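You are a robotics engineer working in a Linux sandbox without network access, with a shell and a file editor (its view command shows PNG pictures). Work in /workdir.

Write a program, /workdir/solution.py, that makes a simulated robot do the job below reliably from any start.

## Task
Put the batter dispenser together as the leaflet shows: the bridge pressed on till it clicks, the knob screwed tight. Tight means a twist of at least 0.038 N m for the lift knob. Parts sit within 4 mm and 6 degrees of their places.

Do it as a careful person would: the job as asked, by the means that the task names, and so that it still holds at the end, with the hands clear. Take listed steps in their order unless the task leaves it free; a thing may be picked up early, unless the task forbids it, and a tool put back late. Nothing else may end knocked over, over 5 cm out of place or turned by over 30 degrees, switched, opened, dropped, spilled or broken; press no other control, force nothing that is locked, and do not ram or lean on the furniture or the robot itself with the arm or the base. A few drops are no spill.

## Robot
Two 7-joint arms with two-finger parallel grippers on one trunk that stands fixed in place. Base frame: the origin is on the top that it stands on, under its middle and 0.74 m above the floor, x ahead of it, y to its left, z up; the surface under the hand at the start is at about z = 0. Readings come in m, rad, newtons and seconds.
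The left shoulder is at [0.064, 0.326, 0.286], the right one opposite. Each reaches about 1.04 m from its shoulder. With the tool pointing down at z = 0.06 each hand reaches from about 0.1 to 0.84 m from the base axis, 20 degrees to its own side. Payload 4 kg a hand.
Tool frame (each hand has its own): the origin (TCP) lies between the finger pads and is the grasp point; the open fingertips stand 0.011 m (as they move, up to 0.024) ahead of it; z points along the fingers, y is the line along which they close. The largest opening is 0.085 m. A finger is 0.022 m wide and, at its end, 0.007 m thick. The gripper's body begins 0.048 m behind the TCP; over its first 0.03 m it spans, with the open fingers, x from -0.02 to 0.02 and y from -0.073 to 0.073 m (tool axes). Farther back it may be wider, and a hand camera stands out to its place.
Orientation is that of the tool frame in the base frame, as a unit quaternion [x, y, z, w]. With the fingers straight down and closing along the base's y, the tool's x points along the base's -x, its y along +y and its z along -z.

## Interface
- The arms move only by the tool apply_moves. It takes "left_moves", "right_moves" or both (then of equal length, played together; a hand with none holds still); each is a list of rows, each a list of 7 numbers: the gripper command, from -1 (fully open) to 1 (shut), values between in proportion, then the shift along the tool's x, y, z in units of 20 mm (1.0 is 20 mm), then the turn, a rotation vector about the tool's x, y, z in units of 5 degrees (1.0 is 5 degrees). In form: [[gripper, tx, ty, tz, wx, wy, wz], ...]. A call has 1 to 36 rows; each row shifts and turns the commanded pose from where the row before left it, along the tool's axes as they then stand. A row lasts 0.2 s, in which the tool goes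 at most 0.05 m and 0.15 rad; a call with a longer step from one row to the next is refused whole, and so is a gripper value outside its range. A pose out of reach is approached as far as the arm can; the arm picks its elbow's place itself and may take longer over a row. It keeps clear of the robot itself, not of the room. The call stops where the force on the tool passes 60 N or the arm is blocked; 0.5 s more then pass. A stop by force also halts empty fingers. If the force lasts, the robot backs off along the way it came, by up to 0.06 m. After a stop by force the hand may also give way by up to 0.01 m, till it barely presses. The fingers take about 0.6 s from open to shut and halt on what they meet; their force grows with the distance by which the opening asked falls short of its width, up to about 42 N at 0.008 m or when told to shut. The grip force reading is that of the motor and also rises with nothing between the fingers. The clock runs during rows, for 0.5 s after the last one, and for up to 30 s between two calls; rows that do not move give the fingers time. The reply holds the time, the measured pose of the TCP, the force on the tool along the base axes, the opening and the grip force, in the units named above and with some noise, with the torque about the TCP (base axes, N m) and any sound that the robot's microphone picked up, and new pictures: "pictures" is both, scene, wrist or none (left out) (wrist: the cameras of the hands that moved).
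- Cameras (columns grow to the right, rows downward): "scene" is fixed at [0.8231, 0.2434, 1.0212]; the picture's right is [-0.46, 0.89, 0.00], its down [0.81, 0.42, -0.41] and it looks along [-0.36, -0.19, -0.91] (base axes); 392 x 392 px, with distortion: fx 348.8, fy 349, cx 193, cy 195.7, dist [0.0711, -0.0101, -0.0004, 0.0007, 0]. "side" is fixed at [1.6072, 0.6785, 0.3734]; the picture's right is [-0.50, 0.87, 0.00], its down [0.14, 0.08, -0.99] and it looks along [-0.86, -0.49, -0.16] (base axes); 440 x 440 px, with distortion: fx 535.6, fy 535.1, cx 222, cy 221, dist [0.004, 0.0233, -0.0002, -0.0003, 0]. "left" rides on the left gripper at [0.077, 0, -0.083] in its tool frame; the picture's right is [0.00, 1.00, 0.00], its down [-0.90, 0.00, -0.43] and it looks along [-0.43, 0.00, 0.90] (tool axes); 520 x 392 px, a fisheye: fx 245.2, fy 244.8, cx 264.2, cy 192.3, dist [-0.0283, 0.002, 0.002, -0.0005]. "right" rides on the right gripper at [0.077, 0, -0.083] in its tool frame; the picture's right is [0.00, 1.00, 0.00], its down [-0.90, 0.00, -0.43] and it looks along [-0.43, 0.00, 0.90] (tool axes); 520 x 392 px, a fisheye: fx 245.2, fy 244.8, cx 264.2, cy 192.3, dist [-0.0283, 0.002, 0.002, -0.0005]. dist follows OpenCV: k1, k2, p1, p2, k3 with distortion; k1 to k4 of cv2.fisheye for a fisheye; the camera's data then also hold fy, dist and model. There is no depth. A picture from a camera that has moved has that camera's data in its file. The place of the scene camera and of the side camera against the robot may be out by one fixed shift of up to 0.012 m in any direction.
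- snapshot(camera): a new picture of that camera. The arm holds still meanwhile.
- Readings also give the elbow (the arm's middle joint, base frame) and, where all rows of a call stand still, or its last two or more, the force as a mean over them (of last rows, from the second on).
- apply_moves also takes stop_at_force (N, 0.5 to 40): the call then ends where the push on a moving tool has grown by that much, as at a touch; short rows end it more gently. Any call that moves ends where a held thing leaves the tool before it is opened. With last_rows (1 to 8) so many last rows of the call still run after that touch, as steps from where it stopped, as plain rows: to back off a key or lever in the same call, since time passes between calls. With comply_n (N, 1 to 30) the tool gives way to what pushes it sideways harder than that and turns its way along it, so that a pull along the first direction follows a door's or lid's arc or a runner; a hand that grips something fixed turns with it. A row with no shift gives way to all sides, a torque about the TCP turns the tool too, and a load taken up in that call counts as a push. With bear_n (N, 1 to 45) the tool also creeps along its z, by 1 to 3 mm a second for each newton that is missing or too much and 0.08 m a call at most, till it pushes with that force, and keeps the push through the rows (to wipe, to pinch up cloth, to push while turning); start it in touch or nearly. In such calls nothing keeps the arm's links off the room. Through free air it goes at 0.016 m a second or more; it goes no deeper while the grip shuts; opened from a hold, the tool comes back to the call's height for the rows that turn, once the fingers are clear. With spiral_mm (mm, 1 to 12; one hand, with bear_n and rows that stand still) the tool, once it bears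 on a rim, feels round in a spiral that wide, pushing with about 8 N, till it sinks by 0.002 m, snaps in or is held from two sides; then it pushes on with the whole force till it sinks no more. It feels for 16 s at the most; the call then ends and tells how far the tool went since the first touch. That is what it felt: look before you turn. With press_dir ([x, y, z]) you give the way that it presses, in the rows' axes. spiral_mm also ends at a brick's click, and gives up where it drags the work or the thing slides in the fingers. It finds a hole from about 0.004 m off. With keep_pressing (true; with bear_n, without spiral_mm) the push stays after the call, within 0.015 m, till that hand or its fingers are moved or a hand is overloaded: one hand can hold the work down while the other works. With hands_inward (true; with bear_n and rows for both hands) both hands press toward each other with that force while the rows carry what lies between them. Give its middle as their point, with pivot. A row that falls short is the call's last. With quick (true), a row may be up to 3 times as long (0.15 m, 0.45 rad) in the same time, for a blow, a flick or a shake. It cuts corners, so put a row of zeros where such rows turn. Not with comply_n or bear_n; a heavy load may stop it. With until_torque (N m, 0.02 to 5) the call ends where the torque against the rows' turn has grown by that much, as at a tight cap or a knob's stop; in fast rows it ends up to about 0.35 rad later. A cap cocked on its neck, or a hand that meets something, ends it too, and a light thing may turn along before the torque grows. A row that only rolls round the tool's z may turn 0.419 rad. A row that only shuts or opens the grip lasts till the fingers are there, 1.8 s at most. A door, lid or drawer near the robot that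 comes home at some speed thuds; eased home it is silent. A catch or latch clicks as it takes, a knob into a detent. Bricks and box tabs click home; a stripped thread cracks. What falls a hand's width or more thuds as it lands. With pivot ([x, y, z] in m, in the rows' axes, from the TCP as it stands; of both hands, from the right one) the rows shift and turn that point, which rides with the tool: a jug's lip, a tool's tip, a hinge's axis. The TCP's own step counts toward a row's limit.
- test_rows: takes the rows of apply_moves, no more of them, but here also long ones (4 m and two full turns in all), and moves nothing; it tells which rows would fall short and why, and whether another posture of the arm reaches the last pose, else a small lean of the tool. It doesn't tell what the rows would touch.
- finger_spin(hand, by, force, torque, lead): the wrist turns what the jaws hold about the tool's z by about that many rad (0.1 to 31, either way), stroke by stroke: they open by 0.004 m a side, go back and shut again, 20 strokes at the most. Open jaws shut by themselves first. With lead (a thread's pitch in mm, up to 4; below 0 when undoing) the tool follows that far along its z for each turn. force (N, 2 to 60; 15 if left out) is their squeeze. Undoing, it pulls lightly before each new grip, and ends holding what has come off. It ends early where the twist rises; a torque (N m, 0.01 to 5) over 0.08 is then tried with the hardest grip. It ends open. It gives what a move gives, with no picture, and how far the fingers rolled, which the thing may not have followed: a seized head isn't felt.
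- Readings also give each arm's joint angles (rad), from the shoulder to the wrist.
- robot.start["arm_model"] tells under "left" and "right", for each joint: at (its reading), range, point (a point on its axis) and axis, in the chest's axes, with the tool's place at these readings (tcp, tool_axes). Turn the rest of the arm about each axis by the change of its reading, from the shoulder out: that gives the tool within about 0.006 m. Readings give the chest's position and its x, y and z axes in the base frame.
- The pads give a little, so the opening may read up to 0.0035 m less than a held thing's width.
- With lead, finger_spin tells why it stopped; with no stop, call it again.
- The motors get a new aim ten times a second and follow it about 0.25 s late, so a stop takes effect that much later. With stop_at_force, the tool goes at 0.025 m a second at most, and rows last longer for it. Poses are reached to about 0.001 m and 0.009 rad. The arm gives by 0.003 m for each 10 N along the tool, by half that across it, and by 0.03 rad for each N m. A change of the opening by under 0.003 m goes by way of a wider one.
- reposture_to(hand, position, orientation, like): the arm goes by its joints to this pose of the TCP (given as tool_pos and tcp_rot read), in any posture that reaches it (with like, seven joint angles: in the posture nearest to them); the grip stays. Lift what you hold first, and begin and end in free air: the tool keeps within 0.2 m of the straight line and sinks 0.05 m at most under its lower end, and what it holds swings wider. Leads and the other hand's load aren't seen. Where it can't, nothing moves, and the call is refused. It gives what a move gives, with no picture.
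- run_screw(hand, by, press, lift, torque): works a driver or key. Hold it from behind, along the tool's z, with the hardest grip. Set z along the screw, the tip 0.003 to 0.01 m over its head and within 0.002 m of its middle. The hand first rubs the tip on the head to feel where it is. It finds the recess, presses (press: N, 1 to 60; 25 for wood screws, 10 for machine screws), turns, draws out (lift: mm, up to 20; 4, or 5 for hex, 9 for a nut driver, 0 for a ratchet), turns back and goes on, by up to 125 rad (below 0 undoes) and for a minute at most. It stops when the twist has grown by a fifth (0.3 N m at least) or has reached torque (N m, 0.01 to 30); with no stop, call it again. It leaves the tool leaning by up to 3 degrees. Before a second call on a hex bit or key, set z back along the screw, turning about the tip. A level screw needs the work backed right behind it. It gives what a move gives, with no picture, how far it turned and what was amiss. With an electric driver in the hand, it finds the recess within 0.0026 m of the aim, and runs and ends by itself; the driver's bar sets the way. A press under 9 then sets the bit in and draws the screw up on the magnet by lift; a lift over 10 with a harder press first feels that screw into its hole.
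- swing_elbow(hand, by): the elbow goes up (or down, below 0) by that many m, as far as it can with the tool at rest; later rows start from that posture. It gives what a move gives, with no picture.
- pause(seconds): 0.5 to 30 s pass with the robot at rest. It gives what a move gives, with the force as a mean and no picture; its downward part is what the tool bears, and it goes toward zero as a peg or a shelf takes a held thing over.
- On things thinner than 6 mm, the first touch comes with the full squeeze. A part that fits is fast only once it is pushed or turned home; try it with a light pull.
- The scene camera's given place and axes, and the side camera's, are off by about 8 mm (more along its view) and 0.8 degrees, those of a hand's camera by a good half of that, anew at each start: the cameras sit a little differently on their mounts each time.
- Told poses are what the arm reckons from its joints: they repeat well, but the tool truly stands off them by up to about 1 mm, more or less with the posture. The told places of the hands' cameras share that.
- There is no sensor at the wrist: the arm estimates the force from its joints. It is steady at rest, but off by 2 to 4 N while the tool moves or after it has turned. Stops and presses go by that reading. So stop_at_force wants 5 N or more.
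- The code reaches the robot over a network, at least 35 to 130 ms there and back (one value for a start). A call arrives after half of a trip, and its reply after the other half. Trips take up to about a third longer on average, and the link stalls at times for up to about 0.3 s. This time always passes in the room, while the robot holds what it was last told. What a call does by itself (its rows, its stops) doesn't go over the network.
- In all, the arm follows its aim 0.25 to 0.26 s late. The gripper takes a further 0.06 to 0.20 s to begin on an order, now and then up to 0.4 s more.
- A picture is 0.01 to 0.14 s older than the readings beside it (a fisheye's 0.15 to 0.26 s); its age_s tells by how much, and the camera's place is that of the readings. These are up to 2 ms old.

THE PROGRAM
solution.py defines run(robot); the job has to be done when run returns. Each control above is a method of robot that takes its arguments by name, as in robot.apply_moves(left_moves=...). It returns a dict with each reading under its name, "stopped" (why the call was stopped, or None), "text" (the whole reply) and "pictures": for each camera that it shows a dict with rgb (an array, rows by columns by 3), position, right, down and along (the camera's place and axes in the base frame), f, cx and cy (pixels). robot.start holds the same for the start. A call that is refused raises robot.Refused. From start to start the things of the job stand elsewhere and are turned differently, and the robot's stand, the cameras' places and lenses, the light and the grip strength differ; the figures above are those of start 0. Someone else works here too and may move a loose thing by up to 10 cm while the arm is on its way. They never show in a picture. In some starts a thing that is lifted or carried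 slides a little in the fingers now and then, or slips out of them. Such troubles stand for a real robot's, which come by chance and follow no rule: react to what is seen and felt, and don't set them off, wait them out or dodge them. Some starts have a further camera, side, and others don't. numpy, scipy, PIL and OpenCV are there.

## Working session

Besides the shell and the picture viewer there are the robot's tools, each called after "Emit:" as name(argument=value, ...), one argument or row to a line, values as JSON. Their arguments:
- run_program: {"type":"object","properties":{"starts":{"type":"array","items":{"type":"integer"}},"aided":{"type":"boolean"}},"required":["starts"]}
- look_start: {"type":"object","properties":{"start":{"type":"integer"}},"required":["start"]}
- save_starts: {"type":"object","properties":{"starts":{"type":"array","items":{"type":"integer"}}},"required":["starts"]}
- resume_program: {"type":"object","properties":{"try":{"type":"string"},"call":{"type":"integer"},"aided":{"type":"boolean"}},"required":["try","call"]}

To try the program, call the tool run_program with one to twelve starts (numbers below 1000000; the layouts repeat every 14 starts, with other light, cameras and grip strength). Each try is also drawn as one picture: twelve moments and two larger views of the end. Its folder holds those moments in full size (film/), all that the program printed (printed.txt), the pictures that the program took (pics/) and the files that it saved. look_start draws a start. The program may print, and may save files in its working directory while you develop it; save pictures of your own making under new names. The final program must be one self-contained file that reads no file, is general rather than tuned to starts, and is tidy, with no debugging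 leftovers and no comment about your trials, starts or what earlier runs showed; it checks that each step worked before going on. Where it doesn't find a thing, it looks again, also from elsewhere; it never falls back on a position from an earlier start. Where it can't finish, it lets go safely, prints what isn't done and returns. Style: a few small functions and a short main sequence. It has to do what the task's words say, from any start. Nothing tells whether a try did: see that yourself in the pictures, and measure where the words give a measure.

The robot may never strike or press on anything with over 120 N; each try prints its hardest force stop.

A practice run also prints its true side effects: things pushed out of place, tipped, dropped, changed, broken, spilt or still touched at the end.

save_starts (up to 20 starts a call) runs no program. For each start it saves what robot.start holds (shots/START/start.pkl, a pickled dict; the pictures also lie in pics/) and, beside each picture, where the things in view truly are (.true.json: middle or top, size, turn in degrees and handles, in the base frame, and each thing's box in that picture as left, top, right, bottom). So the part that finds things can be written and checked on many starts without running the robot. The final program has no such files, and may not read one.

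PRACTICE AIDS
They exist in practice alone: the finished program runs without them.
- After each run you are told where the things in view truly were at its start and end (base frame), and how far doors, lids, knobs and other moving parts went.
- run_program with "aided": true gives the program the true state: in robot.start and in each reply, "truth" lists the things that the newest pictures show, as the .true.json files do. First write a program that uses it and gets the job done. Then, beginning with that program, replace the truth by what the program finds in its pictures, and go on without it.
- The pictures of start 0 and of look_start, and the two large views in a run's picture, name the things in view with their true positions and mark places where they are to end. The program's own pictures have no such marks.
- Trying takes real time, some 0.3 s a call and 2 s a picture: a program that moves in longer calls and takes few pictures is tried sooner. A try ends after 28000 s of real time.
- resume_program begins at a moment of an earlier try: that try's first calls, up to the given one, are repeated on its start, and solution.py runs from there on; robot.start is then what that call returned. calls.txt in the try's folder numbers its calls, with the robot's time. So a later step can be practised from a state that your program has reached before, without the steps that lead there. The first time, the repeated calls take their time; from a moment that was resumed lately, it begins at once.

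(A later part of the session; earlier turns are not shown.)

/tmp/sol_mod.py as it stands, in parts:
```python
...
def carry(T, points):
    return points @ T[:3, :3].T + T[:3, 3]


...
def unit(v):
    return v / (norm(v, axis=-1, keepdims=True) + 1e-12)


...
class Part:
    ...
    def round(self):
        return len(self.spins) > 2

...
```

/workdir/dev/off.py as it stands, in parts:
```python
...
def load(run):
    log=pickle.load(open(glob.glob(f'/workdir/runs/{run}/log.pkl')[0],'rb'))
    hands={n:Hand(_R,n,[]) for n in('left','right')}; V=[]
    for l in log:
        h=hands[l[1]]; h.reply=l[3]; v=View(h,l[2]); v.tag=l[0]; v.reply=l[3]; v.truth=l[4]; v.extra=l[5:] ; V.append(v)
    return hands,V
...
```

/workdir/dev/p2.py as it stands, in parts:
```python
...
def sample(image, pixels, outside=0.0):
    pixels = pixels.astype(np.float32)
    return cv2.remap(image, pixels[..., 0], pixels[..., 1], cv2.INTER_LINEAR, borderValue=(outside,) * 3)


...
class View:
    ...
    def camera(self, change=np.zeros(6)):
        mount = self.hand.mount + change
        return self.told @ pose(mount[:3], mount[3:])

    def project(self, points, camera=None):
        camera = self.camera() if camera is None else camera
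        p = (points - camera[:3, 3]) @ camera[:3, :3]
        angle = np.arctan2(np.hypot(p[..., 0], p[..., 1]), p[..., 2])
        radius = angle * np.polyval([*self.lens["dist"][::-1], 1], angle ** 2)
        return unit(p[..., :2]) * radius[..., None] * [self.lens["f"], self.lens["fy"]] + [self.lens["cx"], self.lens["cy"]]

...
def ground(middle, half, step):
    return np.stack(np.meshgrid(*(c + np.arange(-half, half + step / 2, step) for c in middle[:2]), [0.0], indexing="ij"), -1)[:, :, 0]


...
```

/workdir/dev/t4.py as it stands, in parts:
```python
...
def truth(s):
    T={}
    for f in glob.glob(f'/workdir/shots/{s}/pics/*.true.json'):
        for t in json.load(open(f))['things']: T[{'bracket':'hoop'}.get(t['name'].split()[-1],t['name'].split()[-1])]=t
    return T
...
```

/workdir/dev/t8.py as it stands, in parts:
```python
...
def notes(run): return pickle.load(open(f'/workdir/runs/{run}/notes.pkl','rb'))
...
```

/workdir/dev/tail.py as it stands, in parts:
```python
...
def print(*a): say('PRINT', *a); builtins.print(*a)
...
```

```bash
cd /workdir; cat dev/p1.py
```

```text
"""Puts the batter dispenser together, guided by the two hand cameras."""
import re
from contextlib import suppress
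from dataclasses import dataclass, field
from itertools import product

import cv2
import numpy as np
from numpy.linalg import inv, norm
from scipy.spatial import Delaunay, cKDTree
from scipy.spatial.distance import cdist
from scipy.spatial.transform import Rotation

X, Y, Z = np.eye(3)
ROUND = np.arange(24) * np.pi / 12
RANDOM = np.random.default_rng(0)
AWKWARD, HOPELESS = 100, 300  # costs of a grip that is to be avoided, and of one that is never tried


class Trouble(Exception):
    """A step did not work out, and may be tried again."""


class Failure(Exception):
    """The job cannot go on."""


# ---------------------------------------------------------------- geometry

def pose(position=(0, 0, 0), rotation=(0, 0, 0)):
    T = np.eye(4)
    T[:3, :3] = Rotation.from_rotvec(rotation).as_matrix()
    T[:3, 3] = position
    return T


def turn(T):
    return Rotation.from_matrix(T[:3, :3]).as_rotvec()


def spin(angle):
    c, s = np.cos(angle), np.sin(angle)
    return np.array([[c, -s, 0, 0], [s, c, 0, 0], [0, 0, 1, 0], [0, 0, 0, 1]])


def pitch(angle):
    c, s = np.cos(angle), np.sin(angle)
    return np.array([[c, 0, s, 0], [0, 1, 0, 0], [-s, 0, c, 0], [0, 0, 0, 1]])


def lifted(T, height):
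    return pose(Z * height) @ T


def backed(T, distance):
    return T @ pose(-Z * distance)


def carry(T, points):
    return points @ T[:3, :3].T + T[:3, 3]


def between(start, end, steps):
    way = inv(start) @ end
    return [start @ pose(way[:3, 3] * f, turn(way) * f) for f in np.linspace(0, 1, steps + 1)]


def heading(T):
    return np.arctan2(T[1, 0] - T[0, 1], T[0, 0] + T[1, 1])


def lean(T):
    return np.arccos(np.clip(T[2, 2], -1, 1))


def unit(v):
    return v / (norm(v, axis=-1, keepdims=True) + 1e-12)


def tool(position, yaw, tilt=0.0):
    """Fingers down with the camera toward yaw; tilt swings them toward the camera's side."""
    return pose(position, Z * yaw) @ np.diag([1, -1, -1, 1]) @ pitch(tilt)


def pads(position, yaw, tilt=0.0):
    """The tool pose that has the middle of the finger pads at this position."""
    return tool(position, yaw, tilt) @ pose(-0.012 * Z)


def overhang(tilt):
    """How far the fingers reach down below the middle of their pads."""
    return 0.012 * np.cos(tilt) + 0.011 * abs(np.sin(tilt))


def lying(height, degrees):
    return pose(Z * height) @ pitch(np.radians(degrees))


# ------------------------------------------------------------------- parts
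# An edge is sampled as rows of: point, direction, and the normals of its two faces.

def line(p, q, first, second, step=0.006):
    p, q = np.array(p, float), np.array(q, float)
    n = max(3, int(norm(q - p) / step))
    points = p + np.outer((np.arange(n) + 1) / (n + 1), q - p)
    return np.stack(np.broadcast_arrays(points, unit(q - p), first, second), 1)


def circle(radius, z, side=1, face=1):
    n = int(np.clip(radius * 1600, 20, 56))
    a = np.arange(n) * 2 * np.pi / n
    out = np.c_[np.cos(a), np.sin(a), np.zeros(n)]
    return np.stack(np.broadcast_arrays(out * radius + Z * z, np.cross(Z, out), out * side, Z * face), 1)


def frame(hx, hy, z, y=0.0, side=1, face=1):
    half, middle = np.array([hx, hy, 0]), np.array([0, y, z])
    return np.concatenate([line(middle + (out - np.cross(Z, out)) * half, middle + (out + np.cross(Z, out)) * half,
                                out * side, Z * face, min(0.006, max(hx, hy) / 4.6)) for out in (X, Y, -X, -Y)])


def box(hx, hy, low, high, y=0.0):
    corners = [line([i * hx, y + j * hy, low], [i * hx, y + j * hy, high], i * X, j * Y)
               for i in (-1, 1) for j in (-1, 1) if high - low > 0.015]
    return np.concatenate([frame(hx, hy, high, y), frame(hx, hy, low, y, face=-1), *corners])


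def flanks(eye, radius, low, high, flare=0.0):
    """The two outline edges of an upright cylinder or cone as seen from eye."""
    toward, cosine = unit(eye * [1, 1, 0]), (radius + flare * (eye[2] - low)) / np.hypot(*eye[:2])
    outs = [spin(s * np.arccos(np.clip(cosine, -1, 1)))[:3, :3] @ toward for s in (-1, 1)]
    facing = toward * (abs(cosine) < 1 or not flare)
    return np.concatenate([line(out * radius + Z * low, out * (radius + flare * (high - low)) + Z * high, facing, facing, 0.003)
                           for out in outs])


@dataclass(eq=False, repr=False)
class Part:
    """A thing's shape and handling, in its own frame: origin under its axis, z up."""
    name: str
    lines: list
    tubes: list = field(default_factory=list)   # radius, low, high, and for a cone how much it widens
    wall: tuple = ()                            # heights and radii along the wall of a vessel
    potted: bool = False                        # whether it may stand in something that hides its sides
    thin: bool = False                          # whether it hides no more of the table than its edges do
    rests: tuple = (lying(0, 0),)               # the ways it can lie on the table, most upright first
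    aliases: tuple = ()                         # other poses that have much the same outline
    leans: tuple = ()                           # angles at which it may catch when it falls onto its seat
    pivot: float = 0.0                          # height of the point that it then tips about
    spins: object = (0.0,)                      # turns that leave it looking the same
    grips: list = field(default_factory=list)   # y, lowest fingertip height, yaw of the hand
    tilts: tuple = (0, 15, 30, 45)
    pinches: tuple = ()                         # points at which it is taken once it has tipped over
    width: float = 0.0
    pull: float = 0.02                          # how far it must rise to come free where it lies
    seat: float = 0.0                           # height of its foot in the finished dispenser

    @property
    def round(self):
        return len(self.spins) > 2

    def edges(self, eye=(0.3, 0, 0.3), upright=False):
        return np.concatenate(self.lines + [flanks(np.array(eye), *tube) for tube in self.tubes if not (upright and self.potted)])

    def shows(self, edges, eye):
        """Which of the edge samples can be seen from eye."""
        points, sight = edges[:, 0], unit(eye - edges[:, 0])
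        shown = np.einsum("nij,nj->ni", edges[:, 2:], sight).max(1) > 0.03
        if self.wall:
            x, y, z = (points + sight * np.arange(0, 0.13, 0.002)[:, None, None]).T
            inside = np.hypot(x, y) < np.interp(z, *self.wall)
            return shown & ~(np.diff(inside) & (z[:, 1:] > 0) & (z[:, 1:] < self.wall[0][-1])).any(1)
        for radius, low, _ in self.tubes:
            crossing = points + sight * ((low - points[:, 2]) / np.maximum(sight[:, 2], 1e-3))[:, None]
            shown &= (points[:, 2] >= low) | (np.hypot(*crossing.T[:2]) >= radius)
        return shown

    def hides(self, T, grid):
        """Which points of a level grid the part hides from above."""
        points = carry(T, self.edges()[:, 0])[:, :2]
        if self.thin:
            return cKDTree(points).query(grid[..., :2], distance_upper_bound=0.01)[0] < 0.0035
        return Delaunay(np.r_[points, [T[:2, 3]]]).find_simplex(grid[..., :2]) >= 0

    def alike(self, T):
        return [T @ spin(angle) for angle in self.spins]

    def nearest(self, T, other):
        """Of the poses that look like T, the one that is least turned from the other."""
        return min(self.alike(T), key=lambda U: norm(turn(inv(other) @ U)))

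    def holds(self, T):
        """Tool poses, in its own frame, by which the part can be taken where it stands or lies."""
        if lean(T) > 0.7:
            return self.pinched(T)
        return [pads([0, y, low + overhang(t)], yaw, t) for y, low, yaw in self.grips for t in np.radians(self.tilts)]

    def pinched(self, T):
        """The holds from above at its pinch points."""
        rest = pitch(lean(T)) if self.round else spin(-np.arctan2(T[1, 0], T[0, 0])) @ pose(rotation=turn(T))
        floor = max(carry(rest, self.edges()[:, 0])[:, 2].min(), -T[2, 3])
        points, tilts = carry(rest, np.array(self.pinches)), np.radians((-35, -20, 0, 20, 45, 55))
        return [inv(rest) @ pads([x, y, max(z, floor + 0.001 + overhang(t))], yaw, t)
                for x, y, z in points for yaw in (0, np.pi) for t in tilts]


POST = 0.080
STAND = Part("stand",
             [box(0.070, 0.085, 0.001, 0.010, 0.015), circle(0.0309, 0.016), circle(0.0253, 0.016, -1),
              box(0.0117, 0.0117, 0.012, 0.140, POST), frame(0.0052, 0.0052, 0.1785, POST)],
             aliases=tuple(pose(Y * 0.015, Z * angle) @ pose(Y * -0.015) for angle in ROUND[6::6]))
BLOCK = Part("block", [box(0.0649, 0.0298, 0, 0.026)], aliases=(spin(np.pi),))
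POT = Part("pot", [circle(0.050, 0.020), circle(0.050, 0.075)])
CUP = Part("cup", [circle(0.0247, 0.030), circle(0.0247, 0, face=-1), circle(0.0238, 0.001, -1)], [(0.0247, 0, 0.030)],
           wall=((0, 0.030), (0.0243, 0.0243)), rests=(lying(0, 0), lying(0.0247, 90), lying(0.030, 180)),
           spins=ROUND, grips=[(0, 0.008, 0)], pinches=[(0, 0, 0.019)], width=0.050, seat=0.012)
HOOP = Part("hoop",
            [circle(0.059, 0.010), circle(0.051, 0.010, -1), circle(0.059, 0.002, face=-1), circle(0.051, 0.002, -1, -1),
             box(0.014, 0.014, 0, 0.034, POST), frame(0.0074, 0.0074, 0.034, POST, -1), frame(0.0074, 0.0074, 0, POST, 0, -1)],
            thin=True, rests=(lying(0, 0), pose(Z * 0.021, X * np.radians(169))), aliases=tuple(map(spin, (-0.4, -0.2, 0.2, 0.4))),
            grips=[(POST, 0.011, yaw) for yaw in ROUND[::6]], pinches=[(0, -0.055, 0.006)], width=0.028, seat=0.140)
HOPPER = Part("hopper", [circle(0.051, 0.120), circle(0.049, 0.120, -1), circle(0.0576, 0.097),
                         circle(0.013, 0.0205), circle(0.0055, 0.0205, -1)],
              [(0.0064, 0, 0.014), (0.012, 0.018, 0.082, 0.58)], wall=((0.016, 0.018, 0.085, 0.120), (0.005, 0.0118, 0.050, 0.050)),
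              potted=True, rests=(lying(0, 0), lying(0.008, 63)), aliases=tuple(map(pose, 0.025 * np.array([X, Y, -X, -Y]))),
              leans=(0.35, 0.7, 1.05, 1.4, 1.75, 2.1), pivot=0.09,
              spins=ROUND, grips=[(-0.050, 0.102, 0), (0.050, 0.102, 0)], tilts=(0, 15, 30, 45, 55),
              pinches=[(0, -0.050, 0.117), (0, 0.050, 0.117)], width=0.005, pull=0.11, seat=0.053)
ROD = Part("rod", [circle(0.002, 0.176), circle(0.008, 0.078), circle(0.011, 0.019)],
           [(0.003, 0.038, 0.075), (0.003, 0.080, 0.175)],
           thin=True, rests=(lying(0.012, 93),), leans=(0.2, 0.4, 0.6),
           aliases=tuple(lying(0, -93) @ pose(X * (shift + 0.176 * flip), Z * np.pi * flip) @ lying(0, 93)
                         for shift in (-0.04, -0.02, 0, 0.02, 0.04) for flip in (0, 1)),
           spins=ROUND, grips=[(0, 0.130, 0)], pinches=[(0, 0, 0.145)], width=0.006, pull=0.04, seat=0.057)
SPRING = Part("spring", [circle(0.006, 0.037), circle(0.006, 0, face=-1)], [(0.006, 0, 0.037)],
              rests=(lying(0, 0), lying(0.006, 90)),
              spins=ROUND, grips=[(0, 0.022, 0)], pinches=[(0, 0, 0.026)], width=0.012, pull=0.04, seat=0.135)
BRIDGE = Part("bridge",
              [frame(0.0557, 0.009, 0.016), circle(0.011, 0.027), circle(0.0033, 0.027, -1),
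               *(line([-0.05, y, 0.010], [0.05, y, 0.010], np.sign(y) * Y, -Z) for y in (-0.009, 0.009)), circle(0.0033, 0.010, 0, -1),
               *(line([x, -0.009, 0], [x, 0.009, 0], -Z, -Z, 0.003) for x in (-0.0557, -0.0517, 0.0517, 0.0557))],
              [(0.011, 0.016, 0.027)], rests=(lying(0, 0), pose(Z * 0.0105, X * np.pi / 2), lying(0.027, 180)), spins=(0, np.pi),
              grips=[(0, 0.006, 0), (0, 0.0175, np.pi / 2)], pinches=[(-0.033, 0, 0.013), (0.033, 0, 0.013)], width=0.021, seat=0.164)
KNOB = Part("knob", [circle(0.012, 0.028), circle(0.0147, 0.0244), circle(0.0147, 0.013, face=-1), circle(0.009, 0, face=-1)],
            [(0.0147, 0.013, 0.0244)], rests=(lying(0, 0), lying(0.0147, 90), lying(0.028, 180)), aliases=(lying(0.0374, 180),),
            spins=ROUND, grips=[(0, 0.010, 0)], pinches=[(0, 0, 0.019)], width=0.030, seat=0.231)
TIP = Part("rod's tip", [circle(0.0021, 0.176)], [(0.003, 0.138, 0.175)])
ORDER = (CUP, HOOP, HOPPER, ROD, SPRING, BRIDGE, KNOB)
ON_BLOCK = {KNOB: (0.042, 0, 0.026), SPRING: (0, 0, 0.026), ROD: (-0.042, 0, 0.008)}


# ------------------------------------------------------------------- robot

def beads(p, q, radius):
    """Spheres in a row, as x, y, z and radius."""
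    n = int(norm(np.subtract(q, p)) / (0.8 * radius)) + 2
    return np.c_[np.linspace(p, q, n), np.full(n, radius)]


def gripper(opening):
    """Spheres that fill the hand, in the tool frame."""
    y = opening / 2 + 0.003
    return np.concatenate([
        *(beads([0, s * y, 0.013], [0, s * (y + 0.008), -0.025], 0.011) for s in (-1, 1)),
        beads([0, -0.045 - y / 6, -0.048], [0, 0.045 + y / 6, -0.048], 0.020), beads([0, -0.050, -0.080], [0, 0.050, -0.080], 0.022),
        beads([0, 0, -0.130], [0, 0, -0.310], 0.048), beads([0.085, 0, -0.100], [0.050, 0, -0.120], 0.025),
        beads([-0.045, 0, -0.100], [-0.040, 0, -0.110], 0.025), beads([0.060, -0.030, -0.150], [0.060, 0.030, -0.150], 0.018)])


COLUMNS = (0, 0, 0.07), (0.06, 0.33, 0.3), (0.06, -0.33, 0.3)  # the tops of the robot's three feet
TRUNK = np.concatenate([box(0.105, 0.026, 0.090, 0.120)[:, 0] - 0.015 * X, line([0.02, 0, 0.12], [-0.13, 0, 0.74], X, X)[:, 0],
                        *(circle(0.055, z)[::2, 0] + [x, y, 0] for x, y, top in COLUMNS for z in np.arange(0, top, 0.03))])
UPPER_ARM, FOREARM, WRIST = 0.4208, 0.3143, 0.3095
JOINT_ENDS = np.array([3.0, 2.15, 3.0, 2.48, 3.0, 2.0, 3.0])


def joint_triple(T, like, weight):
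    """The turns about z, y and z that give T: of the two sets, the one whose (weighted) rolls are nearer to like."""
    return min(([np.arctan2(s * T[1, 2], s * T[0, 2]), s * lean(T), np.arctan2(s * T[2, 1], -s * T[2, 0])] for s in (1, -1)),
               key=lambda q: abs(q - like) @ [weight, 0, 1])


class Hand:
    def __init__(self, robot, name, clicks):
        self.robot, self.name, self.reply, self.clicks = robot, name, robot.start, clicks
        self.side = 1 if name == "left" else -1
        self.shoulder = np.array([0.06, 0.33 * self.side, 0.2857])
        self.signs = np.array([-self.side, 1, self.side, 1, self.side, 1, self.side])
        self.other = None
        self.room = 0.345             # how far to its side no wall can be in the arm's way
        self.depth = 0.55             # and how far ahead
        self.command = -1.0
        self.mount = np.zeros(6)      # how the camera truly sits against its told place
        self.parked = False
        self.load = self.hold = None  # the part in the fingers, and the tool's pose in that part's frame
        self.span = 0.0               # the opening at the last grip

    def call(self, control, **arguments):
        """Gives the robot an order for this hand; tells why it was stopped, if it was."""
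        self.reply = getattr(self.robot, control)(**arguments)
        self.clicks += re.findall("snap|pop", str(self.reply.get("heard")))
        if self.load and (self.read("grip_width") < 0.45 * self.span or "left the tool" in self.reply["text"]):
            part, self.load = self.load, None
            raise Trouble(f"the {part.name} slipped out")
        if "on something outside" in self.reply["text"]:
            raise Trouble(f"the {self.name} arm met something")
        return self.reply["stopped"]

    def read(self, key):
        return np.array(self.reply[f"{self.name}_{key}"])

    @property
    def pose(self):
        return pose(self.read("tool_pos"), Rotation.from_quat(self.read("tcp_rot")).as_rotvec())

    def posture(self, T, like=np.zeros(7)):
        """Joint angles for a tool pose with the elbow up; for a level tool, as high as the room at its side allows."""
        w = T[:3, 3] - WRIST * T[:3, 2] - self.shoulder
        bend = np.arccos(np.clip((w @ w - UPPER_ARM ** 2 - FOREARM ** 2) / (2 * UPPER_ARM * FOREARM), -1, 1))
        along = spin(np.arctan2(w[1], w[0])) @ pitch(np.arctan2(np.hypot(*w[:2]), w[2]))
        rise = pitch(-np.arctan2(FOREARM * np.sin(bend), UPPER_ARM + FOREARM * np.cos(bend)))
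        for swivel in np.arange(0, 0.85, 0.05):
            upper = along @ spin(self.side * swivel) @ rise
            if T[2, 2] < -0.5 or self.side * (self.shoulder[1] + UPPER_ARM * upper[1, 2]) < self.room:
                break
        wrist, like = inv(upper @ pitch(bend)) @ T @ spin(np.pi), like * self.signs
        return self.signs * [*joint_triple(upper, like[:3], 0.5), bend, *joint_triple(wrist, like[4:], 1.5)]

    def frames(self, q):
        """The poses of the elbow, the wrist and the tool at these joint angles."""
        q = q * self.signs
        elbow = pose(self.shoulder) @ spin(q[0]) @ pitch(q[1]) @ spin(q[2]) @ pose(UPPER_ARM * Z)
        wrist = elbow @ pitch(q[3]) @ pose(FOREARM * Z)
        return elbow, wrist, wrist @ spin(q[4]) @ pitch(q[5]) @ spin(q[6] + np.pi) @ pose(WRIST * Z)

    def limbs(self, q):
        """Points along the arm, from the shoulder to the back of the hand."""
        elbow, wrist, T = self.frames(q)
        joints = np.array([self.shoulder, elbow[:3, 3], wrist[:3, 3], carry(T, -0.15 * Z)])
        return np.linspace(joints[:-1], joints[1:], 8, axis=1).reshape(-1, 3)

    def has_room(self, T):
        return T[0, 3] < self.depth and -self.other.room < self.side * T[1, 3] < self.room

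    def bulge(self, T):
        """How far the arm sticks out, ahead and sideways, beyond both the hand and the room that is known."""
        farthest = (self.limbs(self.posture(T))[:, :2] * [1, self.side]).max(0)
        return farthest - np.maximum([self.depth, self.room], T[:2, 3] * [1, self.side])

    def strain(self, T):
        """Zero where the arm is at ease, large toward the ends of its joints and where it bulges."""
        q = abs(self.posture(T))
        over = [8 * (q[0] - 1.45), 0.7 - q[3], 2 * (q[3] - 2.25), q[4] - 2.5, 0.45 - q[5], 2 * (q[5] - 1.8),
                30 * (q[5] - 1.98), 2 * (q[6] - 2.7), *(100 * self.bulge(T))]
        return 10 * np.maximum(over, 0).sum() + HOPELESS * (not 0.15 < q[3] < 2.5)

    def within_reach(self, T):
        """The pose, moved level and leaned till it is off the robot, and elbow and wrist are at ease."""
        out = unit((T[:3, 3] - WRIST * T[:3, 2] - self.shoulder) * [1, 1, 0])
        for _ in range(60):
            _, shoulder, _, elbow, _, wrist, roll = self.posture(T)
            away = min(((T[:3, 3] - point) * [1, 1, 0] for point in (self.other.shoulder, -0.08 * X)), key=norm)
            if norm(away) < 0.18:
                T = pose(0.01 * unit(away)) @ T
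            elif not 0.45 < elbow < 2.4 or (shoulder < 0 and self.bulge(T)[1] > 0.005):
                T = pose(out * 0.01 * np.sign(elbow - 1)) @ T
            elif abs(wrist) > 1.96:
                T = T @ spin(-self.side * roll) @ pitch(0.03 * np.sign(wrist)) @ spin(self.side * roll)
            else:
                break
        return T

    def play(self, steps, **options):
        """Runs steps, each a pose relative to the last; tells why they were stopped, if they were."""
        rows = [[self.command, *(T[:3, 3] / 0.02).tolist(), *(np.degrees(turn(T)) / 5).tolist()] for T in steps]
        for i in range(0, len(rows), 36):
            if self.call("apply_moves", **{f"{self.name}_moves": rows[i:i + 36]}, **options):
                break
        return self.reply["stopped"]

    def move(self, T, step=0.03, **options):
        """Goes straight to a pose, in steps of at most this length."""
        way = inv(self.pose) @ T
        path = between(self.pose, T, int(max(norm(way[:3, 3]) / step, norm(turn(way)) / 0.13)) + 1)
        return self.play([inv(a) @ b for a, b in zip(path, path[1:])], **options)

    def glide(self, T):
        """Goes gently to a pose in stages, raising the elbow whenever the hand's turn has swung it out."""
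        for U in between(self.pose, T, int(norm(turn(inv(self.pose) @ T)) / 0.3) + 1)[1:]:
            if self.move(U, stop_at_force=12):
                return self.reply["stopped"]
            tucked = self.posture(U, self.read("joint angles"))
            if self.side * (self.read("elbow")[1] - self.frames(tucked)[0][1, 3]) > 0.02:
                self.hop(np.array([self.read("joint angles"), tucked]), U)

    def settle(self, T):
        """Takes out what is left of the way to a pose."""
        for _ in range(2):
            if norm((self.pose - T)[:3, 3]) > 0.0004:
                self.move(T)

    def grip(self, opening):
        self.command = float(np.clip(1 - 2 * opening / 0.085, -1, 1))
        self.play([pose()])
        self.span = float(self.read("grip_width"))
        return self.span

    def route(self, goal):
        """Postures that lead to the goal, bent so that the arm keeps in the known room, high, and off the robot."""
        start = self.read("joint angles")
        robot = cKDTree(np.r_[TRUNK[TRUNK[:, 2] > 0.3], self.other.limbs(self.other.read("joint angles"))])

        def excess(q):
            points = np.r_[self.limbs(q)[4:], self.frames(q)[2][None, :3, 3]]
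            x, y, z = points.T
            return np.array([x.max() - self.depth, (y * self.side).max() - self.room, -0.15 - x.min(),
                             0.42 + 0.13 * bool(self.load) - z.min(), 0.2 - robot.query(points)[0].min()])

        allowed = np.max([np.zeros(5), excess(start), excess(goal)], 0) + 0.01
        bends = RANDOM.normal(0, 0.4, (150, 7)) * np.linspace(0, 1.5, 150)[:, None]
        along = np.linspace(0, 1, 17)[:, None]
        routes = np.clip(start + along * (goal - start) + bends[:, None] * np.sin(np.pi * along), -JOINT_ENDS, JOINT_ENDS)
        best = np.inf, routes[0]
        for bend, route in zip(bends, routes):
            if 0.02 * norm(bend) < best[0]:
                cost = 0.02 * norm(bend) + np.maximum(np.max([excess(q) for q in route], 0) - allowed, 0).sum()
                best = min(best, (cost, route), key=lambda choice: choice[0])
        return best[1]

    def hop(self, route, T):
        """Follows a route of postures to a pose, in pieces that are near enough to straight."""
        tips = np.array([self.frames(q)[2][:3, 3] for q in route])
        plain = np.array([self.frames(q)[2][:3, 3] for q in np.linspace(route[0], route[-1], len(route))])
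        straight = np.linspace(tips[0], tips[-1], len(route))
        if (abs(route - np.linspace(route[0], route[-1], len(route))).max() < 0.1
                and norm(plain - straight, axis=1).max() < 0.14 and plain[:, 2].min() > straight[:, 2].min() - 0.03):
            with suppress(self.robot.Refused):
                return self.call("reposture_to", hand=self.name, position=T[:3, 3].tolist(), like=route[-1].tolist(),
                                 orientation=Rotation.from_matrix(T[:3, :3]).as_quat().tolist())
        if len(route) == 2:
            return self.move(T)
        half = len(route) // 2
        self.hop(route[:half + 1], self.frames(route[half])[2])
        return self.hop(route[half:], T)

    def swing(self, T, onward=None):
        """Goes by the joints to a pose in free air, in a posture that suits the onward pose."""
        self.parked = False
        for _ in range(2):
            self.hop(self.route(self.posture(T, self.posture(T if onward is None else onward))), T)
            if abs(self.pose - T).max() < 0.04:
                return
        raise Trouble(f"the {self.name} arm found no way")

    def rise(self, height):
        if self.pose[2, 3] < height - 0.01:
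            self.move(self.within_reach(lifted(self.pose, height - self.pose[2, 3])))

    def travel(self, T, height=0.32):
        """Goes to a pose over everything that stands on the table."""
        self.rise(height)
        self.swing(self.within_reach(lifted(T, max(0, height - T[2, 3]))), T)
        return self.move(T, stop_at_force=12)

    def park(self):
        if not self.parked:
            self.rise(0.32)
            self.swing(tool([0.44, 0.30 * self.side, 0.88], 0, 1.2))
            self.parked = True

    def look(self):
        self.call("pause", seconds=0.5)
        return View(self, self.robot.snapshot(camera=self.name)["pictures"][self.name])
```

```bash
cd /workdir; cat dev/t78.py; cat dev/off.py; cat dev/build.sh dev/final.sh
```

```text
from off import *
run='051_start146'; hands,V=load(run); st=pickle.load(open(f'/workdir/runs/{run}/states.pkl','rb')); N=pickle.load(open(f'/workdir/runs/{run}/notes.pkl','rb'))
for h,s in zip(hands.values(),st['cup']['hands']): h.mount=s[0]
ims=[]
for j in (5,17,23):
    P={n[0]:n[3] for n in N if n[2]==j}; T=P['far'][0]
    print(j,{k:(v[0][:3,2].round(2),round(v[1],2)) for k,v in P.items()},V[j].truth['cup'])
    for v in V[j-3:j+3]:
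        u=v.project(carry(T,np.array([[0,0,.015],[0,0,.05]]))); r=int(0.045*245/norm(v.camera()[:3,3]-T[:3,3])); s=280/(2*r)
        M=np.array([[s,0,(r-u[0,0])*s],[0,s,(r-u[0,1])*s]]); im=cv2.warpAffine((255*(v.lens['rgb']/255)**.8).astype(np.uint8),M,(280,280),flags=cv2.INTER_CUBIC)
        cv2.circle(im,tuple(int(k) for k in M@[*u[1],1]),4,(0,255,0),-1); ims.append(im)
show(ims,6)
"""offline helpers"""
import sys,pickle,glob,time,os
import numpy as np
src=''.join(open('/workdir/dev/'+f).read() for f in ('p1.py','p2.py','p3.py') if os.path.exists('/workdir/dev/'+f))
open('/tmp/sol_mod.py','w').write(src); sys.path.insert(0,'/tmp'); sys.dont_write_bytecode=True
from sol_mod import *
np.set_printoptions(precision=4,suppress=True,linewidth=170)
class _R: start={}
def load(run):
    log=pickle.load(open(glob.glob(f'/workdir/runs/{run}/log.pkl')[0],'rb'))
    hands={n:Hand(_R,n,[]) for n in('left','right')}; V=[]
    for l in log:
        h=hands[l[1]]; h.reply=l[3]; v=View(h,l[2]); v.tag=l[0]; v.reply=l[3]; v.truth=l[4]; v.extra=l[5:] ; V.append(v)
    return hands,V
def tp(v,n):
    t=v.truth[n]
    return pose([*t['centre'][:2],t['foot_top_z'][0]],Z*np.radians(t['yaw']))@pose(Y*dict(stand=-.015,hoop=-.0175).get(n,0))
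def err(T,U,part=None):
    a=np.degrees(heading(T)-heading(U)); m=360/(len(part.spins) if part else 1)
    return '(%.1f %.1f %.1f %s)'%(*(1000*(T-U)[:3,3]),'%.1fd'%((a+m/2)%m-m/2) if m>100 else '')
def overlay(v,layers,T,scale=3,pad=25,mask=None,size=None):
    px,n,_=trace(v,layers,T,np.r_[1e-3,np.zeros(11)],v.clear if mask is None else mask)
    im=(255*(v.lens['rgb']/255)**.75).astype(np.uint8)
    if not len(px): px=np.array([[260,200.]])
    lo=np.maximum(px.min(0)-pad,0).astype(int); hi=(px.max(0)+pad).astype(int)
    if size:
        c=(lo+hi)//2; r=max(hi-lo)//2; lo=c-r; hi=c+r; scale=size/(2*r)
    M=np.array([[scale,0,(.5-lo[0])*scale-.5],[0,scale,(.5-lo[1])*scale-.5]])
    im=cv2.warpAffine(im,M,(size,size) if size else tuple(int(k) for k in (hi-lo)*scale),flags=cv2.INTER_CUBIC)
    for u in px@M[:,:2].T+M[:,2]: cv2.circle(im,(int(u[0]*16),int(u[1]*16)),18,(0,255,0),-1,cv2.LINE_AA,4)
    return im
def show(ims,c=4,f='/tmp/m1.png'):
    h=max(i.shape[0] for i in ims); w=max(i.shape[1] for i in ims)
    ims=[np.pad(i,((0,h-i.shape[0]),(0,w-i.shape[1]),(0,0))) for i in ims]
    while len(ims)%c: ims.append(ims[0]*0)
    cv2.imwrite(f,np.vstack([np.hstack(ims[i:i+c]) for i in range(0,len(ims),c)])[...,::-1])
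I4=np.eye(4)
import sol_mod
sol_mod.note=lambda *a:None
PARTS = {p.name: p for p in (POT, STAND, BLOCK, CUP, HOOP, HOPPER, ROD, SPRING, BRIDGE, KNOB)}
def state(run,name):
    st = pickle.load(open('/workdir/runs/%s/states.pkl' % run, 'rb'))[name]
    b = Bench(_R); b.at = {PARTS[n]: T for n, T in st['at'].items()}; b.table = st['table']; b.clutter = cKDTree(np.r_[b.clutter.data,st['clutter']])
    b.riders = {PARTS[k]: {PARTS[n]: T for n, T in r.items()} for k, r in st['riders'].items()}
    for h, s in zip(b.hands, st['hands']): h.mount, h.parked, h.command, h.room, h.depth = (*s, 1.0)[:5]
    return b
import json
from PIL import Image
CAM=np.eye(4); CAM[:3,:3]=np.array([[0,1,0],[-0.9018,0,-0.4322],[-0.4322,0,0.9018]]).T; CAM[:3,3]=[.077,0,-.083]
def pics(run,bench,width=lambda n:0.085):
    V={}
    for f in sorted(glob.glob(f'/workdir/runs/{run}/pics/*.png')):
        n,cam=os.path.basename(f)[:-4].split('_')
        if cam not in('left','right') or n=='000': continue
        p=json.load(open(f[:-3]+'json')); p['rgb']=np.array(Image.open(f).convert('RGB'))
        C=pose(p['position'],Rotation.from_matrix(np.array([p['right'],p['down'],p['along']]).T).as_rotvec())@inv(CAM)
        h=bench.hands[cam=='right']; h.reply={cam+'_tool_pos':C[:3,3],cam+'_tcp_rot':Rotation.from_matrix(C[:3,:3]).as_quat(),cam+'_grip_width':width(int(n))}
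        V[int(n)]=View(h,p)
    return V
def begin(run):
    b=Bench(_R); V=pics(run,b); L=list(V.values())
    b.table=bare_colour(L[:8]); b.at[STAND]=b.search(STAND,L[:8])[0]
    for k in (8,12):
        T,s=fit(L[k:k+4],b.layers(STAND),b.at[STAND],[0.004,0.004,0,0,0,0.08,0.004,0.004]+[0.008]*4); b.at[STAND]=T; print('cal',s)
    b.take_stock(L[:16],(BLOCK,CUP,HOOP,HOPPER,BRIDGE)); b.note_clutter(L[:16])
    return b,V
def mounted(b,*parts):
    for p in parts: b.forget(p); b.riders[STAND][p]=pose(Z*p.seat)
def save_state(b,run,name,call):
    f='/workdir/runs/%s/states.pkl'%run; S=pickle.load(open(f,'rb')) if os.path.exists(f) else {}
    S[name]=dict(call=call,at={p.name:T for p,T in b.at.items()},riders={k.name:{p.name:T for p,T in r.items()} for k,r in b.riders.items()},table=b.table,clutter=np.array(b.clutter.data),
        hands=[(h.mount.copy(),h.parked,h.command,h.room,h.depth) for h in b.hands],missing={p.name:T for p,T in b.missing.items()})
    pickle.dump(S,open(f,'wb'))
cd /workdir/dev && cat p1.py p2.py p3.py tail.py > ../solution.py && echo "RESUME = ${1:-None}; ${2:-pass}" >> ../solution.py && python -B -c "import ast;ast.parse(open('../solution.py').read())"
cd /workdir/dev && cat p1.py p2.py p3.py | grep -vE '^\s*(note|say)\(' > ../solution.py && python -B -c "import ast;ast.parse(open('../solution.py').read())" && python chk.py && wc -l ../solution.py
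```

```bash
cd /workdir/dev; cat > t79.py <<'E'
from off import *
from off import _R
def ends(views,T):
    for z,s in((0.03,1),(0,-1)):
        disc=carry(T,ground(np.zeros(3),0.013,0.002).reshape(-1,3)+Z*z)
        out=[]
        for v in views:
            f=unit(v.camera()[:3,3]-disc.mean(0))@T[:3,2]*s
            if f>0.1:
                d,b=np.percentile(sample(v.image,v.project(disc)).sum(-1),(10,90)); out.append('%.2f:%.2f'%(f,b/d))
        print('   end dir',(s*T[:3,2]).round(2),out)
run='051_start146'; hands,V=load(run); st=pickle.load(open(f'/workdir/runs/{run}/states.pkl','rb')); N=pickle.load(open(f'/workdir/runs/{run}/notes.pkl','rb'))
for h,s in zip(hands.values(),st['cup']['hands']): h.mount=s[0]
for j in (5,17,23):
    P={n[0]:n[3] for n in N if n[2]==j}; T=P['far'][0]
    print(j,V[j].truth['cup'])
    ends(V[j-3:j+1],T)
    print('  approach'); ends(V[j+1:j+3],T)
E
python t79.py; grep -n "def ground" -A6 p2.py; grep -n "def sample" -A6 p2.py; ls ../runs | tail -20; grep -l "hollow" ../runs/*/dev.txt
```

```text
5 {'name': 'drip cup', 'centre': [0.11, -0.126, 0.025], 'size': [0.05, 0.05, 0.03], 'yaw': 135.0, 'tilt': 90, 'foot_top_z': [0.0, 0.051]}
   end dir [0.7  0.71 0.  ] ['0.21:1.04']
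   end dir [-0.7  -0.71 -0.  ] ['0.14:3.67']
  approach
   end dir [0.7  0.71 0.  ] ['0.35:1.05', '0.25:1.04']
   end dir [-0.7  -0.71 -0.  ] []
17 {'name': 'drip cup', 'centre': [0.112, -0.132, 0.025], 'size': [0.05, 0.05, 0.03], 'yaw': -60.0, 'tilt': 90, 'foot_top_z': [-0.004, 0.054]}
   end dir [0.86 0.5  0.  ] ['0.21:2.97']
   end dir [-0.86 -0.5  -0.  ] []
  approach
   end dir [0.86 0.5  0.  ] []
   end dir [-0.86 -0.5  -0.  ] ['0.32:1.08', '0.41:1.08']
23 {'name': 'drip cup', 'centre': [0.114, -0.127, 0.025], 'size': [0.05, 0.05, 0.03], 'yaw': -90.0, 'tilt': 90, 'foot_top_z': [-0.005, 0.054]}
   end dir [1.   0.01 0.  ] ['0.16:1.10', '0.23:1.22']
   end dir [-1.   -0.01 -0.  ] []
  approach
   end dir [1.   0.01 0.  ] ['0.82:1.06', '0.87:1.03']
   end dir [-1.   -0.01 -0.  ] []
67:def ground(middle, half, step):
68-    return np.stack(np.meshgrid(*(c + np.arange(-half, half + step / 2, step) for c in middle[:2]), [0.0], indexing="ij"), -1)[:, :, 0]
69-
70-
71-def top_view(views, grid):
72-    """For each view: the chroma at the grid's points, and how well the view shows them."""
73-    colours, weights = [], []
5:def sample(image, pixels, outside=0.0):
6-    pixels = pixels.astype(np.float32)
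7-    return cv2.remap(image, pixels[..., 0], pixels[..., 1], cv2.INTER_LINEAR, borderValue=(outside,) * 3)
8-
9-
10-def chroma(image):
11-    return image / (image.sum(-1, keepdims=True) + 1e-3) - 1 / 3
046_start134
046_start135
046_start136
046_start137
047_start138
047_start139
047_start140
047_start141
047_start142
047_start143
047_start144
047_start145
047_start146
047_start147
047_start148
047_start149
048_start146
049_start146
050_start146
051_start146
../runs/033_start55/dev.txt
../runs/034_start56/dev.txt
../runs/038_start88/dev.txt
../runs/038_start90/dev.txt
../runs/038_start92/dev.txt
../runs/044_start113/dev.txt
../runs/044_start114/dev.txt
../runs/044_start116/dev.txt
../runs/044_start117/dev.txt
../runs/049_start146/dev.txt
../runs/051_start146/dev.txt
```

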